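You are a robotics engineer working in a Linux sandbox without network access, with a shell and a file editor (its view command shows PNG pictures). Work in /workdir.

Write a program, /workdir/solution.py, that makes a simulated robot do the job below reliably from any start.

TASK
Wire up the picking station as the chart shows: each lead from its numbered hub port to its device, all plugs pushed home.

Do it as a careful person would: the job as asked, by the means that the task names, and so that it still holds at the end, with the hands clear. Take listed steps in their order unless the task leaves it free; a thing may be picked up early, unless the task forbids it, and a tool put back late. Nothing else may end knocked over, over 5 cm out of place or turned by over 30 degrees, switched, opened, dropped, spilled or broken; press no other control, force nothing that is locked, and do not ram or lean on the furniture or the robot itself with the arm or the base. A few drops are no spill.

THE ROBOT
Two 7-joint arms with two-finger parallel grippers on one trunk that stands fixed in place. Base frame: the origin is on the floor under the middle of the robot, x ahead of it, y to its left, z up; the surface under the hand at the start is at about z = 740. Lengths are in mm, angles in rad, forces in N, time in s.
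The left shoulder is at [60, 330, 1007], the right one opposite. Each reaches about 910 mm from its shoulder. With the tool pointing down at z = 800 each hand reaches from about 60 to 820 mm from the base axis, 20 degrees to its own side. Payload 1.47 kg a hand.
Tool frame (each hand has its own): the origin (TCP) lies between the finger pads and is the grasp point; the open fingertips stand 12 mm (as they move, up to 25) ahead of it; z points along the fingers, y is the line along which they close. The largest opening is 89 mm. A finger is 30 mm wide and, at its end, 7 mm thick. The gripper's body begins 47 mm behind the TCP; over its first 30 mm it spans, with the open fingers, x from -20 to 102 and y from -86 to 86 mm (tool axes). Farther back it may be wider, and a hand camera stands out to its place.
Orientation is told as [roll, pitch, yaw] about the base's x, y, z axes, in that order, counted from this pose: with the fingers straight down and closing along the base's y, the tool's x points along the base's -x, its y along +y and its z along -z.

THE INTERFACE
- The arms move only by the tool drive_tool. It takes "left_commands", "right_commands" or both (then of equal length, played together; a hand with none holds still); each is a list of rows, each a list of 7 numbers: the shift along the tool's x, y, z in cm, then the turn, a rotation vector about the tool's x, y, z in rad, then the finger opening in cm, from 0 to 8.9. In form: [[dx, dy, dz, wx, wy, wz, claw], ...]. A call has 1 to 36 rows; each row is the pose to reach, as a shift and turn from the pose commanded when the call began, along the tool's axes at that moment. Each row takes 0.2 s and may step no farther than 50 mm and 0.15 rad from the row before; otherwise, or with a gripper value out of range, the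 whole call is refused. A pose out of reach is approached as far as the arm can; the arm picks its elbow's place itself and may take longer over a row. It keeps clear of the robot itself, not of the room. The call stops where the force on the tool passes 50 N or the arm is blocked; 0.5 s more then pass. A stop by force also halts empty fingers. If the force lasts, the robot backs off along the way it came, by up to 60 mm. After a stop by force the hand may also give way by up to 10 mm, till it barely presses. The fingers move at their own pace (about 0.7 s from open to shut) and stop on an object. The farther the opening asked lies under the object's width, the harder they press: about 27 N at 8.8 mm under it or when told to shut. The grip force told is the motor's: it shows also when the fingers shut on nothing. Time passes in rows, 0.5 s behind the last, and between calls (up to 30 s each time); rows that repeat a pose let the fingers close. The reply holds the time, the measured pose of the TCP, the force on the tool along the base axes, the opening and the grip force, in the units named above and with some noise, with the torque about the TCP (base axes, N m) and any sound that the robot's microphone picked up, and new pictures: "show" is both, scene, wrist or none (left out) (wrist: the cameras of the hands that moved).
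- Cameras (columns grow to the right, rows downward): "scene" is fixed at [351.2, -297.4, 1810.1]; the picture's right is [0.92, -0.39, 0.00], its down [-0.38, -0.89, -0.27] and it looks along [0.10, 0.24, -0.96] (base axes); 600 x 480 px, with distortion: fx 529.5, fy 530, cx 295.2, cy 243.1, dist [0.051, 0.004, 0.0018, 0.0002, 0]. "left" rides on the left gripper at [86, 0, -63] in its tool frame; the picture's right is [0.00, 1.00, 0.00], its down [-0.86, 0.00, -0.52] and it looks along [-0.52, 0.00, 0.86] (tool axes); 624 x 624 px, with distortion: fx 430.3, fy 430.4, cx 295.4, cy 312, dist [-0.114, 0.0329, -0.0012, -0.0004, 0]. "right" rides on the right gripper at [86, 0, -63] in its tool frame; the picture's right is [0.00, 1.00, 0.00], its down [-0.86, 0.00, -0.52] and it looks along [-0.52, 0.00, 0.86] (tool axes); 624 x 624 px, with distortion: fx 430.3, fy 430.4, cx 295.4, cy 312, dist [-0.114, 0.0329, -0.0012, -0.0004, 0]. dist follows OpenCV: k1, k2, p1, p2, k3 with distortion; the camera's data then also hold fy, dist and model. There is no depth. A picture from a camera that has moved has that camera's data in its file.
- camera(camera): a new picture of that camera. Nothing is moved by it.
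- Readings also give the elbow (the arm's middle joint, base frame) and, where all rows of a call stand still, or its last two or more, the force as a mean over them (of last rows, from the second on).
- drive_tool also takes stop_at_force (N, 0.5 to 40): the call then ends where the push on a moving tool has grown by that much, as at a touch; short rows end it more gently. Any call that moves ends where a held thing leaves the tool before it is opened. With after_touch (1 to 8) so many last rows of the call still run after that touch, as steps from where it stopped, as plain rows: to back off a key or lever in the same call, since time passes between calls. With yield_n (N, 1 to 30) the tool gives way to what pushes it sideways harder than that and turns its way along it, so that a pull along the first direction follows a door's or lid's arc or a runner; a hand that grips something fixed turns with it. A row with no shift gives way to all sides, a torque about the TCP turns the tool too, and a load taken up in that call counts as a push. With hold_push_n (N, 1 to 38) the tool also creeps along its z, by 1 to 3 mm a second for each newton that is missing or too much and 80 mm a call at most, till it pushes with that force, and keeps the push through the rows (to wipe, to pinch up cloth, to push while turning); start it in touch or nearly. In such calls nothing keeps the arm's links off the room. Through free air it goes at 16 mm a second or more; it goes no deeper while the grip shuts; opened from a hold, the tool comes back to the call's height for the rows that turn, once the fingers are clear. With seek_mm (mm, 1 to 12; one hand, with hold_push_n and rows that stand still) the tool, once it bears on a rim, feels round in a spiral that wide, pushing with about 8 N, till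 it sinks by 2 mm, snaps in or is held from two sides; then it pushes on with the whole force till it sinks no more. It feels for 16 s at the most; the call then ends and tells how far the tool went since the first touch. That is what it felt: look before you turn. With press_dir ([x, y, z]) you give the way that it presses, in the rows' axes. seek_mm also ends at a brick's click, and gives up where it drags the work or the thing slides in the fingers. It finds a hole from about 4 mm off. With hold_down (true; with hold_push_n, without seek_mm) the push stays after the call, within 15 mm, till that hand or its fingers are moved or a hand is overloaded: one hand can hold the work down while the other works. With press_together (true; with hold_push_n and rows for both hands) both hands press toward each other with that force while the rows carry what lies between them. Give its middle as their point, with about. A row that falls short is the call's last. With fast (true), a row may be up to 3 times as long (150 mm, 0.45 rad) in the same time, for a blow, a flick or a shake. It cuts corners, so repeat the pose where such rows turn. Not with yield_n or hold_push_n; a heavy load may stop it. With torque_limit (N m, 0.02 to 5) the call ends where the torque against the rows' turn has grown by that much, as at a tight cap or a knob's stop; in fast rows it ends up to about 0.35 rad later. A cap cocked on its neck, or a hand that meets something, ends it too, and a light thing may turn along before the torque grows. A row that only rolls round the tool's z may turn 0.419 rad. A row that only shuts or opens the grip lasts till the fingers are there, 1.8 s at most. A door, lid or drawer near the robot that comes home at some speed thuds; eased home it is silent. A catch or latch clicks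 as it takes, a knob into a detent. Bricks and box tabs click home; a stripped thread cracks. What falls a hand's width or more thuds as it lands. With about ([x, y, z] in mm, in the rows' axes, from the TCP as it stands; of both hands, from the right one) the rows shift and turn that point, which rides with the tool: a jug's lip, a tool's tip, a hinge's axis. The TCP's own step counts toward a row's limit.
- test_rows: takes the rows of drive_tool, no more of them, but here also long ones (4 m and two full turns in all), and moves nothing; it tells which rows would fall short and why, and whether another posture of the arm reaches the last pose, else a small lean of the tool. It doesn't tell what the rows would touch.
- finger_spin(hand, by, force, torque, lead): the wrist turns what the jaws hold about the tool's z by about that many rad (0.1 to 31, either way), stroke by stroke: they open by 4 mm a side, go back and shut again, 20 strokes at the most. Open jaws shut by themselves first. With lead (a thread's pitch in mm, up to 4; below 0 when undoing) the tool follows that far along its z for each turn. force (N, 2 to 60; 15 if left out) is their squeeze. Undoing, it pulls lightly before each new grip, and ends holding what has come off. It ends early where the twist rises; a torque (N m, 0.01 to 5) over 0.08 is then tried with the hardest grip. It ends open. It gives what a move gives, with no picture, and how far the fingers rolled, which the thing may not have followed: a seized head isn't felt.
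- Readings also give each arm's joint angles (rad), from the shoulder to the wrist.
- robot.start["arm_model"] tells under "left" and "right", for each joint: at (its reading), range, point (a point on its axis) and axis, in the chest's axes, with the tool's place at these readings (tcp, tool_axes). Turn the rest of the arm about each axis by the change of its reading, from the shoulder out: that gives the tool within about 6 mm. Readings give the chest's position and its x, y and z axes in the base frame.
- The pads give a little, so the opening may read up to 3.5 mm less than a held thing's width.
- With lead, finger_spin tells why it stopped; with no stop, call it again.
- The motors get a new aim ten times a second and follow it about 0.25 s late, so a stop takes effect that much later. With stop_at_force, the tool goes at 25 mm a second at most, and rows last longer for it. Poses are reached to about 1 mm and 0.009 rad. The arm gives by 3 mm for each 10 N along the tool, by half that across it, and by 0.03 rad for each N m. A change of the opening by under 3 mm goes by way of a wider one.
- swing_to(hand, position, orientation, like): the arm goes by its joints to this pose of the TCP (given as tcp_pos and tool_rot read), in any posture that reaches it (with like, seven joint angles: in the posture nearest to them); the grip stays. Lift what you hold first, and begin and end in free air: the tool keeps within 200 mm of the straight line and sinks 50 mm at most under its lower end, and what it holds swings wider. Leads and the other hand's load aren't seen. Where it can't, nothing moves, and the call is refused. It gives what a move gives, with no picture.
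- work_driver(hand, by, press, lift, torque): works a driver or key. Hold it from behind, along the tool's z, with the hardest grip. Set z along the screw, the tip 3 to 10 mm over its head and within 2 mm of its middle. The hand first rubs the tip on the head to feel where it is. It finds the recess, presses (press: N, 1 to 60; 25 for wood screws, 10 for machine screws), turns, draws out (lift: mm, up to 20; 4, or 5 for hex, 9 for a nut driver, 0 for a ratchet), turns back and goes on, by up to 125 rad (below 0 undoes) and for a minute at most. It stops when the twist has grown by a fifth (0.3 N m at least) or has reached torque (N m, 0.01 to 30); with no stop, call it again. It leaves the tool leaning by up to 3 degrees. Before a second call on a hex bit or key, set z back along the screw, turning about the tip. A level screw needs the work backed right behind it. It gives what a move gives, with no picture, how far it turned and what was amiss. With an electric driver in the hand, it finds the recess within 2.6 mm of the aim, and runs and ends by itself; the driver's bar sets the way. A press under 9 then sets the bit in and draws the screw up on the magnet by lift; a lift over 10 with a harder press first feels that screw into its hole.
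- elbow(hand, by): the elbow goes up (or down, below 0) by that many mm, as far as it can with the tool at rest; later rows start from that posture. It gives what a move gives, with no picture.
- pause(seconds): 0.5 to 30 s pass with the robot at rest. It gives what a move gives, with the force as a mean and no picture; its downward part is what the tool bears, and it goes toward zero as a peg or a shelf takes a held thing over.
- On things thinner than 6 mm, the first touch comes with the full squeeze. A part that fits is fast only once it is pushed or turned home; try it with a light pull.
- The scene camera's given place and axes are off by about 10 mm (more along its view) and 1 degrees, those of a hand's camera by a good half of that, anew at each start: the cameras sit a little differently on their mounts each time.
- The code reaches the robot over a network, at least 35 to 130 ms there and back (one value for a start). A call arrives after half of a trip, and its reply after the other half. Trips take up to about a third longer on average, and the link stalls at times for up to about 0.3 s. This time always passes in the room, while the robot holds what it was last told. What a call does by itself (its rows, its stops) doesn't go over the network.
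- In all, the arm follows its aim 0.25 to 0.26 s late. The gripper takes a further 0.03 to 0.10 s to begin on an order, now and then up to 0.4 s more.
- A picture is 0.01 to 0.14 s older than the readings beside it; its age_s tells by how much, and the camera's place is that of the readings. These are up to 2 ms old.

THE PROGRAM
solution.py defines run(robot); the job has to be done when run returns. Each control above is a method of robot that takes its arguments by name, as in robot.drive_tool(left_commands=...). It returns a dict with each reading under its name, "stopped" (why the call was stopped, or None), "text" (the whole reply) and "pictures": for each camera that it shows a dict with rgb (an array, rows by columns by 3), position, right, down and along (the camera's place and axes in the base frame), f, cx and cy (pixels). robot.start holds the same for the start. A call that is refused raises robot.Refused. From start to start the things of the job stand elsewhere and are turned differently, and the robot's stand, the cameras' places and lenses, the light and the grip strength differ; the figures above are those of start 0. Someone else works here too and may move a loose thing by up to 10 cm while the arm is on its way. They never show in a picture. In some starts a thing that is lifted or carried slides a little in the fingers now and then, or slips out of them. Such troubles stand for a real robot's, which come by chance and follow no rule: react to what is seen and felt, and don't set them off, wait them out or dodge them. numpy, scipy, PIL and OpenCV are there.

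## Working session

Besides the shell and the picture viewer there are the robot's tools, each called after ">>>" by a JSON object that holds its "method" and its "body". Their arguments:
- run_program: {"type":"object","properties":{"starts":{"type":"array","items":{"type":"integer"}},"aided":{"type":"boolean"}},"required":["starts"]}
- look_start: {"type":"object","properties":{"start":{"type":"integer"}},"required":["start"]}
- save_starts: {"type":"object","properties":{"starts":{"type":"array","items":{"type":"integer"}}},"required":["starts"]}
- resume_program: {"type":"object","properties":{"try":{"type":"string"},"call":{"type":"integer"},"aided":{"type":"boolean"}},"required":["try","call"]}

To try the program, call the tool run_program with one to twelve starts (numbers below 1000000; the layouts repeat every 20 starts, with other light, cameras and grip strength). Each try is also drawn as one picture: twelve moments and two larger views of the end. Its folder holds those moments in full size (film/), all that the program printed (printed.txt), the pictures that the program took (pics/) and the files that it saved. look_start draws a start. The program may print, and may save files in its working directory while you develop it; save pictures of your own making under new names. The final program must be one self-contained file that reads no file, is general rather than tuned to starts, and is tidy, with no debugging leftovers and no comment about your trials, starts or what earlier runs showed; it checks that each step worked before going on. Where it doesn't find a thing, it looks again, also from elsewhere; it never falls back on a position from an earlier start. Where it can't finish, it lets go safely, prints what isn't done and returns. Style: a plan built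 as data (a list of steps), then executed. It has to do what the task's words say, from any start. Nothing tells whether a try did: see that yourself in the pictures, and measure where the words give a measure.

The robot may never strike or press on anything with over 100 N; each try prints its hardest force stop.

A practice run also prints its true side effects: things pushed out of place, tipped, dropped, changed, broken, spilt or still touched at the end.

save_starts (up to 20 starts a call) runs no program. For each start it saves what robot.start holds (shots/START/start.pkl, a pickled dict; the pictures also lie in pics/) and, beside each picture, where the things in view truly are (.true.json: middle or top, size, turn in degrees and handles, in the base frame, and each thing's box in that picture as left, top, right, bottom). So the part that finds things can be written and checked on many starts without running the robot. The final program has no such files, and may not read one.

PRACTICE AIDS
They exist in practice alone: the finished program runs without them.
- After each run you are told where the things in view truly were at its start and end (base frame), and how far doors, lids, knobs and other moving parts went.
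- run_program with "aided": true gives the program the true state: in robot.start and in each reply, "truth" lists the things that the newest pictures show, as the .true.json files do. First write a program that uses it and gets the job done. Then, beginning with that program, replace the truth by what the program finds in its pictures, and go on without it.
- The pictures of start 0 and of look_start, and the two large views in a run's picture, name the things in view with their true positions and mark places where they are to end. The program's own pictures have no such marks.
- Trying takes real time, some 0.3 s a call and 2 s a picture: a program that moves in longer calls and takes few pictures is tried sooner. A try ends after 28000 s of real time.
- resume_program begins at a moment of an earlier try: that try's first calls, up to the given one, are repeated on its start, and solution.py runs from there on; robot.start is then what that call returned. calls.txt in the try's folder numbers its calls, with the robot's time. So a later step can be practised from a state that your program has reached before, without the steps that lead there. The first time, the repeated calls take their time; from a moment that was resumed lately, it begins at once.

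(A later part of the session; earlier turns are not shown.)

>>> {"method": "run_program", "body": {"starts": [300,301,302,303,304,305,306,307,308,309]}}

```text
start 300: the program ran to its end; ended at 743 s after 257 calls; force stops 0; side effects: none; picture: runs/040_start300/film.png
truly, at the start (base frame, mm): blue lead middle [385.0, 320.0, 742.0]; blue plug middle [417.0, 203.0, 746.0], turned -154.0 degrees; blue plug middle [457.0, 223.0, 746.0], turned -154.0 degrees; red lead middle [603.0, 245.0, 742.0]; red plug middle [570.0, 129.0, 746.0], turned 175.0 degrees; red plug middle [614.0, 125.0, 746.0], turned 175.0 degrees; green lead middle [483.0, 78.0, 742.0]; green plug middle [397.0, -10.0, 746.0], turned 146.0 degrees; green plug middle [434.0, -34.0, 746.0], turned 146.0 degrees; orange lead middle [530.0, -128.0, 742.0]; orange plug middle [508.0, -29.0, 746.0], turned 7.0 degrees; orange plug middle [552.0, -23.0, 746.0], turned 7.0 degrees; white lead middle [416.0, -407.0, 742.0]; white plug middle [377.0, -290.0, 746.0], turned 8.0 degrees; white plug middle [421.0, -284.0, 746.0], turned 8.0 degrees; yellow lead middle [584.0, -311.0, 742.0]
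truly, at the end (base frame, mm): blue lead middle [552.0, 176.0, 768.0]; blue plug middle [630.0, 19.0, 785.0], turned -90.0 degrees; blue plug middle [630.0, 335.0, 785.0], turned -90.0 degrees; red lead middle [523.0, 163.0, 759.0]; red plug middle [631.0, 65.0, 785.0], turned -90.0 degrees; red plug middle [631.0, 245.0, 785.0], turned -90.0 degrees; green lead middle [522.0, 67.0, 762.0]; green plug middle [633.0, -27.0, 785.0], turned -90.0 degrees; green plug middle [632.0, 155.0, 785.0], turned -90.0 degrees; orange lead middle [528.0, -184.0, 760.0]; orange plug middle [631.0, -119.0, 785.0], turned -90.0 degrees; orange plug middle [631.0, -255.0, 785.0], turned -90.0 degrees; white lead middle [537.0, -209.0, 766.0]; white plug middle [633.0, -73.0, 785.0], turned -89.0 degrees; white plug middle [633.0, -345.0, 785.0], turned -90.0 degrees; yellow lead middle [538.0, -300.0, 762.0]
red lead: the fingers did not get down beside the plug

start 301: the program ran to its end; ended at 719 s after 242 calls; force stops 0; side effects: none; picture: runs/040_start301/film.png
truly, at the start (base frame, mm): blue lead middle [406.0, 312.0, 742.0]; blue plug middle [412.0, 192.0, 746.0], turned -167.0 degrees; blue plug middle [455.0, 202.0, 746.0], turned -167.0 degrees; red lead middle [522.0, 253.0, 742.0]; red plug middle [558.0, 138.0, 746.0], turned -152.0 degrees; red plug middle [596.0, 158.0, 746.0], turned -152.0 degrees; green lead middle [471.0, -48.0, 742.0]; green plug middle [425.0, -155.0, 746.0], turned 155.0 degrees; green plug middle [465.0, -173.0, 746.0], turned 155.0 degrees; orange lead middle [521.0, -113.0, 742.0]; orange plug middle [509.0, 9.0, 746.0], turned -12.0 degrees; orange plug middle [552.0, 0.0, 746.0], turned -12.0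 degrees; white lead middle [422.0, -364.0, 742.0]; white plug middle [371.0, -252.0, 746.0], turned 14.0 degrees; white plug middle [414.0, -241.0, 746.0], turned 14.0 degrees; yellow lead middle [558.0, -336.0, 742.0]
truly, at the end (base frame, mm): blue lead middle [550.0, 177.0, 772.0]; blue plug middle [630.0, 19.0, 785.0], turned -90.0 degrees; blue plug middle [630.0, 335.0, 785.0], turned -90.0 degrees; red lead middle [521.0, 155.0, 761.0]; red plug middle [631.0, 65.0, 785.0], turned -90.0 degrees; red plug middle [631.0, 245.0, 785.0], turned -90.0 degrees; green lead middle [522.0, 57.0, 765.0]; green plug middle [633.0, -27.0, 785.0], turned -90.0 degrees; green plug middle [632.0, 155.0, 785.0], turned -90.0 degrees; orange lead middle [518.0, -194.0, 762.0]; orange plug middle [631.0, -119.0, 785.0], turned -90.0 degrees; orange plug middle [631.0, -254.0, 785.0], turned -90.0 degrees; white lead middle [536.0, -209.0, 769.0]; white plug middle [633.0, -73.0, 785.0], turned -90.0 degrees; white plug middle [633.0, -345.0, 785.0], turned -90.0 degrees; yellow lead middle [538.0, -301.0, 763.0]

start 302: the program ran to its end; ended at 814 s after 278 calls; force stops 0; side effects: none; picture: runs/040_start302/film.png
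truly, at the start (base frame, mm): blue lead middle [384.0, 213.0, 742.0]; blue plug middle [333.0, 104.0, 746.0], turned 166.0 degrees; blue plug middle [375.0, 93.0, 746.0], turned 166.0 degrees; red lead middle [525.0, 328.0, 742.0]; red plug middle [522.0, 208.0, 746.0], turned -171.0 degrees; red plug middle [565.0, 215.0, 746.0], turned -171.0 degrees; green lead middle [321.0, -30.0, 742.0]; green plug middle [348.0, -149.0, 746.0], turned -157.0 degrees; green plug middle [389.0, -132.0, 746.0], turned -157.0 degrees; orange lead middle [510.0, -66.0, 742.0]; orange plug middle [516.0, 54.0, 746.0], turned -13.0 degrees; orange plug middle [559.0, 44.0, 746.0], turned -13.0 degrees; white lead middle [387.0, -421.0, 742.0]; white plug middle [347.0, -305.0, 746.0], turned 9.0 degrees; white plug middle [390.0, -298.0, 746.0], turned 9.0 degrees; yellow lead middle [547.0, -447.0, 742.0]
truly, at the end (base frame, mm): blue lead middle [500.0, 177.0, 772.0]; blue plug middle [580.0, 19.0, 785.0], turned -90.0 degrees; red lead middle [472.0, 156.0, 761.0]; red plug middle [581.0, 65.0, 785.0], turned -90.0 degrees; green lead middle [471.0, 66.0, 764.0]; green plug middle [582.0, -26.0, 785.0], turned -90.0 degrees; green plug middle [582.0, 155.0, 785.0], turned -90.0 degrees; orange lead middle [467.0, -187.0, 761.0]; orange plug middle [581.0, -119.0, 785.0], turned -90.0 degrees; orange plug middle [580.0, -255.0, 785.0], turned -90.0 degrees; white lead middle [486.0, -209.0, 769.0]; white plug middle [583.0, -73.0, 785.0], turned -90.0 degrees; white plug middle [583.0, -345.0, 785.0], turned -90.0 degrees; yellow lead middle [488.0, -299.0, 763.0]; yellow plug middle [581.0, -165.0, 785.0], turned -90.0 degrees; yellow plug middle [581.0, -435.0, 785.0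], turned -90.0 degrees
orange lead: the fingers shut to 0 mm, not on the plug's ends

start 303: the program ran to its end; ended at 741 s after 268 calls; force stops 0; side effects: none; picture: runs/040_start303/film.png
truly, at the start (base frame, mm): blue lead middle [436.0, 346.0, 744.0]; blue plug middle [364.0, 249.0, 747.0], turned 152.0 degrees; blue plug middle [405.0, 229.0, 746.0], turned 155.0 degrees; red lead middle [489.0, 405.0, 742.0]; red plug middle [499.0, 282.0, 746.0], turned -164.0 degrees; red plug middle [541.0, 299.0, 746.0], turned -163.0 degrees; green lead middle [360.0, 182.0, 742.0]; green plug middle [331.0, 63.0, 746.0], turned 177.0 degrees; green plug middle [375.0, 61.0, 746.0], turned 177.0 degrees; orange lead middle [504.0, 25.0, 742.0]; orange plug middle [534.0, 142.0, 746.0], turned -25.0 degrees; orange plug middle [574.0, 124.0, 746.0], turned -25.0 degrees; white lead middle [393.0, -187.0, 742.0]; white plug middle [346.0, -73.0, 746.0], turned 12.0 degrees; white plug middle [389.0, -63.0, 746.0], turned 12.0 degrees; yellow lead middle [430.0, -295.0, 743.0]
truly, at the end (base frame, mm): blue lead middle [500.0, 277.0, 771.0]; blue plug middle [580.0, 119.0, 785.0], turned -90.0 degrees; blue plug middle [580.0, 435.0, 785.0], turned -89.0 degrees; red lead middle [472.0, 254.0, 761.0]; red plug middle [581.0, 165.0, 785.0], turned -90.0 degrees; red plug middle [581.0, 345.0, 785.0], turned -90.0 degrees; green lead middle [471.0, 165.0, 764.0]; green plug middle [582.0, 73.0, 785.0], turned -90.0 degrees; green plug middle [582.0, 255.0, 785.0], turned -90.0 degrees; orange lead middle [467.0, -88.0, 761.0]; orange plug middle [580.0, -19.0, 784.0], turned -90.0 degrees; orange plug middle [580.0, -155.0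, 785.0], turned -90.0 degrees; white lead middle [486.0, -109.0, 768.0]; white plug middle [583.0, 27.0, 785.0], turned -90.0 degrees; white plug middle [583.0, -245.0, 785.0], turned -90.0 degrees; yellow lead middle [488.0, -200.0, 763.0]

start 304: the program ran to its end; ended at 722 s after 256 calls; force stops 0; side effects: none; picture: runs/040_start304/film.png
truly, at the start (base frame, mm): blue lead middle [299.0, 337.0, 742.0]; blue plug middle [310.0, 217.0, 746.0], turned -164.0 degrees; blue plug middle [352.0, 228.0, 746.0], turned -164.0 degrees; red lead middle [446.0, 354.0, 742.0]; red plug middle [459.0, 234.0, 746.0], turned -163.0 degrees; red plug middle [501.0, 247.0, 746.0], turned -163.0 degrees; green lead middle [337.0, 86.0, 742.0]; green plug middle [284.0, -24.0, 746.0], turned 164.0 degrees; green plug middle [326.0, -36.0, 746.0], turned 164.0 degrees; orange lead middle [456.0, -99.0, 742.0]; orange plug middle [380.0, -6.0, 746.0], turned 29.0 degrees; orange plug middle [418.0, 15.0, 746.0], turned 29.0 degrees; white lead middle [367.0, -355.0, 742.0]; white plug middle [317.0, -243.0, 746.0], turned 14.0 degrees; white plug middle [360.0, -233.0, 746.0], turned 14.0 degrees; yellow lead middle [490.0, -306.0, 742.0]
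truly, at the end (base frame, mm): blue lead middle [450.0, 227.0, 772.0]; blue plug middle [530.0, 69.0, 785.0], turned -90.0 degrees; blue plug middle [530.0, 385.0, 785.0], turned -90.0 degrees; red lead middle [421.0, 206.0, 762.0]; red plug middle [531.0, 115.0, 785.0], turned -90.0 degrees; red plug middle [530.0, 296.0, 785.0], turned -91.0 degrees; green lead middle [421.0, 116.0, 764.0]; green plug middle [532.0, 23.0, 785.0], turned -90.0 degrees; green plug middle [532.0, 205.0, 785.0], turned -90.0 degrees; orange lead middle [418.0, -138.0, 761.0]; orange plug middle [531.0, -69.0, 785.0], turned -90.0 degrees; orange plug middle [531.0, -205.0, 785.0], turned -90.0 degrees; white lead middle [436.0, -158.0, 768.0]; white plug middle [533.0, -23.0, 785.0], turned -90.0 degrees; white plug middle [533.0, -295.0, 785.0], turned -90.0 degrees; yellow lead middle [437.0, -251.0, 761.0]

start 305: the program ran to its end; ended at 763 s after 268 calls; force stops 0; side effects: none; picture: runs/040_start305/film.png
truly, at the start (base frame, mm): blue lead middle [365.0, 232.0, 743.0]; blue plug middle [318.0, 119.0, 746.0], turned 169.0 degrees; blue plug middle [361.0, 114.0, 746.0], turned 172.0 degrees; red lead middle [417.0, 298.0, 743.0]; red plug middle [435.0, 179.0, 747.0], turned -162.0 degrees; red plug middle [454.0, 186.0, 746.0], turned -170.0 degrees; green lead middle [323.0, 16.0, 742.0]; green plug middle [313.0, -105.0, 746.0], turned -178.0 degrees; green plug middle [344.0, -104.0, 746.0], turned 174.0 degrees; orange lead middle [422.0, -56.0, 742.0]; orange plug middle [460.0, 59.0, 746.0], turned -29.0 degrees; orange plug middle [498.0, 37.0, 746.0], turned -29.0 degrees; white lead middle [346.0, -362.0, 742.0]; white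 plug middle [293.0, -250.0, 746.0], turned 15.0 degrees; white plug middle [335.0, -239.0, 746.0], turned 15.0 degrees; yellow lead middle [505.0, -426.0, 742.0]
truly, at the end (base frame, mm): blue lead middle [457.0, 179.0, 778.0]; blue plug middle [530.0, 19.0, 785.0], turned -90.0 degrees; blue plug middle [530.0, 335.0, 785.0], turned -89.0 degrees; red lead middle [467.0, 192.0, 768.0]; red plug middle [530.0, 245.0, 784.0], turned -90.0 degrees; red plug middle [531.0, 65.0, 785.0], turned -90.0 degrees; green lead middle [421.0, 62.0, 766.0]; green plug middle [533.0, -27.0, 785.0], turned -90.0 degrees; green plug middle [532.0, 155.0, 785.0], turned -90.0 degrees; orange lead middle [417.0, -187.0, 761.0]; orange plug middle [531.0, -119.0, 785.0], turned -90.0 degrees; orange plug middle [530.0, -255.0, 785.0], turned -91.0 degrees; white lead middle [436.0, -209.0, 769.0]; white plug middle [533.0, -73.0, 785.0], turned -90.0 degrees; white plug middle [533.0, -345.0, 785.0], turned -90.0 degrees; yellow lead middle [437.0, -300.0, 761.0]

start 306: the program ran to its end; ended at 871 s after 326 calls; force stops 0; side effects: none; picture: runs/040_start306/film.png
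truly, at the start (base frame, mm): blue lead middle [292.0, 169.0, 744.0]; blue plug middle [233.0, 60.0, 746.0], turned 158.0 degrees; blue plug middle [260.0, 60.0, 746.0], turned 153.0 degrees; red lead middle [353.0, 234.0, 743.0]; red plug middle [335.0, 115.0, 747.0], turned 180.0 degrees; red plug middle [372.0, 115.0, 746.0], turned 179.0 degrees; green lead middle [230.0, -113.0, 742.0]; green plug middle [249.0, -234.0, 746.0], turned -161.0 degrees; green plug middle [291.0, -220.0, 746.0], turned -161.0 degrees; orange lead middle [332.0, -197.0, 742.0]; orange plug middle [333.0, -74.0, 746.0], turned -26.0 degrees; orange plug middle [373.0, -93.0, 746.0], turned -26.0 degrees; white lead middle [312.0, -444.0, 742.0]; white plug middle [266.0, -329.0, 746.0], turned 11.0 degrees; white plug middle [309.0, -321.0, 746.0], turned 11.0 degrees; yellow lead middle [422.0, -388.0, 742.0]
truly, at the end (base frame, mm): blue lead middle [412.0, 121.0, 772.0]; blue plug middle [480.0, -31.0, 785.0], turned -90.0 degrees; blue plug middle [480.0, 285.0, 785.0], turned -89.0 degrees; red lead middle [402.0, 128.0, 763.0]; red plug middle [481.0, 15.0, 785.0], turned -91.0 degrees; red plug middle [481.0, 195.0, 785.0], turned -90.0 degrees; green lead middle [371.0, 17.0, 763.0]; green plug middle [483.0, -77.0, 785.0], turned -90.0 degrees; green plug middle [482.0, 105.0, 785.0], turned -90.0 degrees; orange lead middle [370.0, -253.0, 761.0]; orange plug middle [480.0, -169.0, 785.0], turned -90.0 degrees; orange plug middle [480.0, -305.0, 785.0], turned -90.0 degrees; white lead middle [386.0, -259.0, 768.0]; white plug middle [483.0, -123.0, 785.0], turned -90.0 degrees; white plug middle [483.0, -395.0, 785.0], turned -90.0 degrees; yellow lead middle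 [388.0, -355.0, 762.0]

start 307: the program ran to its end; ended at 690 s after 240 calls; force stops 0; side effects: none; picture: runs/040_start307/film.png
truly, at the start (base frame, mm): blue lead middle [295.0, 205.0, 742.0]; blue plug middle [240.0, 97.0, 746.0], turned 164.0 degrees; blue plug middle [283.0, 85.0, 746.0], turned 164.0 degrees; red lead middle [454.0, 235.0, 742.0]; red plug middle [405.0, 127.0, 746.0], turned 162.0 degrees; red plug middle [447.0, 113.0, 746.0], turned 162.0 degrees; green lead middle [223.0, -67.0, 742.0]; green plug middle [235.0, -189.0, 746.0], turned -164.0 degrees; green plug middle [277.0, -177.0, 746.0], turned -165.0 degrees; orange lead middle [327.0, -131.0, 742.0]; orange plug middle [327.0, -11.0, 746.0], turned -10.0 degrees; orange plug middle [370.0, -19.0, 746.0], turned -10.0 degrees; white lead middle [296.0, -383.0, 742.0]; white plug middle [264.0, -264.0, 746.0], turned 4.0 degrees; white plug middle [308.0, -261.0, 746.0], turned 4.0 degrees; yellow lead middle [448.0, -415.0, 742.0]
truly, at the end (base frame, mm): blue lead middle [400.0, 127.0, 772.0]; blue plug middle [481.0, -31.0, 785.0], turned -90.0 degrees; blue plug middle [480.0, 285.0, 785.0], turned -90.0 degrees; red lead middle [372.0, 102.0, 761.0]; red plug middle [481.0, 15.0, 785.0], turned -90.0 degrees; red plug middle [481.0, 195.0, 785.0], turned -90.0 degrees; green lead middle [371.0, 16.0, 764.0]; green plug middle [482.0, -77.0, 785.0], turned -90.0 degrees; green plug middle [482.0, 105.0, 785.0], turned -90.0 degrees; orange lead middle [367.0, -237.0, 762.0]; orange plug middle [481.0, -169.0, 785.0], turned -90.0 degrees; orange plug middle [480.0, -305.0, 785.0], turned -90.0 degrees; white lead middle [386.0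, -259.0, 769.0]; white plug middle [483.0, -123.0, 785.0], turned -90.0 degrees; white plug middle [483.0, -395.0, 785.0], turned -90.0 degrees; yellow lead middle [388.0, -349.0, 763.0]

start 308: the program ran to its end; ended at 802 s after 303 calls; force stops 0; side effects: none; picture: runs/040_start308/film.png
truly, at the start (base frame, mm): blue lead middle [345.0, 163.0, 742.0]; blue plug middle [278.0, 63.0, 746.0], turned 157.0 degrees; blue plug middle [318.0, 45.0, 746.0], turned 157.0 degrees; red lead middle [493.0, 261.0, 742.0]; red plug middle [468.0, 143.0, 746.0], turned 179.0 degrees; red plug middle [512.0, 142.0, 746.0], turned 178.0 degrees; green lead middle [284.0, -83.0, 742.0]; green plug middle [331.0, -197.0, 746.0], turned -147.0 degrees; green plug middle [368.0, -173.0, 746.0], turned -147.0 degrees; orange lead middle [427.0, -74.0, 742.0]; orange plug middle [403.0, 44.0, 746.0], turned 1.0 degrees; orange plug middle [447.0, 45.0, 746.0], turned 1.0 degrees; white lead middle [349.0, -409.0, 742.0]; white plug middle [301.0, -295.0, 746.0], turned 12.0 degrees; white plug middle [344.0, -286.0, 746.0], turned 12.0 degrees; yellow lead middle [456.0, -380.0, 742.0]
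truly, at the end (base frame, mm): blue lead middle [450.0, 127.0, 771.0]; blue plug middle [530.0, 285.0, 785.0], turned -90.0 degrees; red lead middle [422.0, 106.0, 761.0]; red plug middle [531.0, 195.0, 785.0], turned -90.0 degrees; green lead middle [421.0, 15.0, 764.0]; green plug middle [532.0, 105.0, 785.0], turned -90.0 degrees; orange lead middle [418.0, -232.0, 766.0]; orange plug middle [531.0, -305.0, 785.0], turned -90.0 degrees; white lead middle [436.0, -261.0, 772.0]; white plug middle [533.0, -395.0, 785.0], turned -90.0 degrees; yellow lead middle [438.0, -351.0, 763.0]; yellow plug middle [531.0, -485.0, 785.0], turned -90.0 degrees
green lead: the fingers did not get down beside the plug

start 309: the program ran to its end; ended at 675 s after 245 calls; force stops 0; side effects: none; picture: runs/040_start309/film.png
truly, at the start (base frame, mm): blue lead middle [386.0, 271.0, 742.0]; blue plug middle [370.0, 151.0, 746.0], turned -177.0 degrees; blue plug middle [414.0, 154.0, 746.0], turned -177.0 degrees; red lead middle [558.0, 294.0, 742.0]; red plug middle [506.0, 190.0, 746.0], turned 155.0 degrees; red plug middle [546.0, 171.0, 746.0], turned 155.0 degrees; green lead middle [357.0, 39.0, 742.0]; green plug middle [316.0, -77.0, 746.0], turned 171.0 degrees; green plug middle [359.0, -84.0, 746.0], turned 171.0 degrees; orange lead middle [487.0, -185.0, 742.0]; orange plug middle [441.0, -73.0, 746.0], turned 12.0 degrees; orange plug middle [485.0, -65.0, 746.0], turned 12.0 degrees; white lead middle [358.0, -351.0, 742.0]; white plug middle [358.0, -228.0, 746.0], turned -11.0 degrees; white plug middle [401.0, -236.0, 746.0], turned -11.0 degrees; yellow lead middle [493.0, -433.0, 742.0]
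truly, at the end (base frame, mm): blue lead middle [500.0, 177.0, 772.0]; blue plug middle [580.0, 19.0, 785.0], turned -90.0 degrees; blue plug middle [580.0, 335.0, 785.0], turned -90.0 degrees; red lead middle [472.0, 149.0, 761.0]; red plug middle [581.0, 65.0, 785.0], turned -90.0 degrees; red plug middle [581.0, 245.0, 785.0], turned -90.0 degrees; green lead middle [471.0, 65.0, 764.0]; green plug middle [582.0, -27.0, 785.0], turned -90.0 degrees; green plug middle [582.0, 155.0, 785.0], turned -90.0 degrees; orange lead middle [468.0, -188.0, 761.0]; orange plug middle [581.0, -119.0, 785.0], turned -90.0 degrees; orange plug middle [581.0, -255.0, 785.0], turned -90.0 degrees; white lead middle [486.0, -209.0, 769.0]; white plug middle [583.0, -73.0, 785.0], turned -90.0 degrees; white plug middle [583.0, -345.0, 785.0], turned -90.0 degrees; yellow lead middle [488.0, -300.0, 762.0]
```

```bash
cd /workdir/dev; md5sum ../solution.py final23.py; cat > chk.py <<'E'
"""chk.py RUNPREFIX... : the last four inspection pictures of each try, cut to the row of plugs"""
import sys,glob,os
from PIL import Image,ImageDraw
D=[d for p in sys.argv[1:] for d in sorted(glob.glob(f'/workdir/runs/{p}*'))]
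W,H=470,170
out=Image.new('RGB',(4*W,H*len(D)))
for r,d in enumerate(D):
    F=[f for f in sorted(glob.glob(d+'/pics/*.png'),key=lambda f:int(os.path.basename(f).split('_')[0])) if 'scene' not in f][-4:]
    for c,f in enumerate(F):
        out.paste(Image.open(f).convert('RGB').crop((0,55,624,281)).resize((W,H),Image.LANCZOS),(c*W,r*H))
    ImageDraw.Draw(out).text((3,r*H+H-14),os.path.basename(d),fill=(255,255,0))
out.save('/workdir/v/a.png')
E
python3 chk.py 040_start300 040_start301 040_start302 040_start303 040_start304; cp ../v/a.png ../v/b.png; python3 chk.py 040_start305 040_start306 040_start307 040_start308 040_start309; tail -n 5 ../runs/040*/printed.txt
```

```text
4cbdf6c7195d7f2629fcf80bbf084909  ../solution.py
4cbdf6c7195d7f2629fcf80bbf084909  final23.py
==> ../runs/040_start300/printed.txt <==
red lead: the fingers did not get down beside the plug

==> ../runs/040_start301/printed.txt <==

==> ../runs/040_start302/printed.txt <==
orange lead: the fingers shut to 0 mm, not on the plug's ends

==> ../runs/040_start303/printed.txt <==

==> ../runs/040_start304/printed.txt <==

==> ../runs/040_start305/printed.txt <==

==> ../runs/040_start306/printed.txt <==

==> ../runs/040_start307/printed.txt <==

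==> ../runs/040_start308/printed.txt <==
green lead: the fingers did not get down beside the plug

==> ../runs/040_start309/printed.txt <==
```

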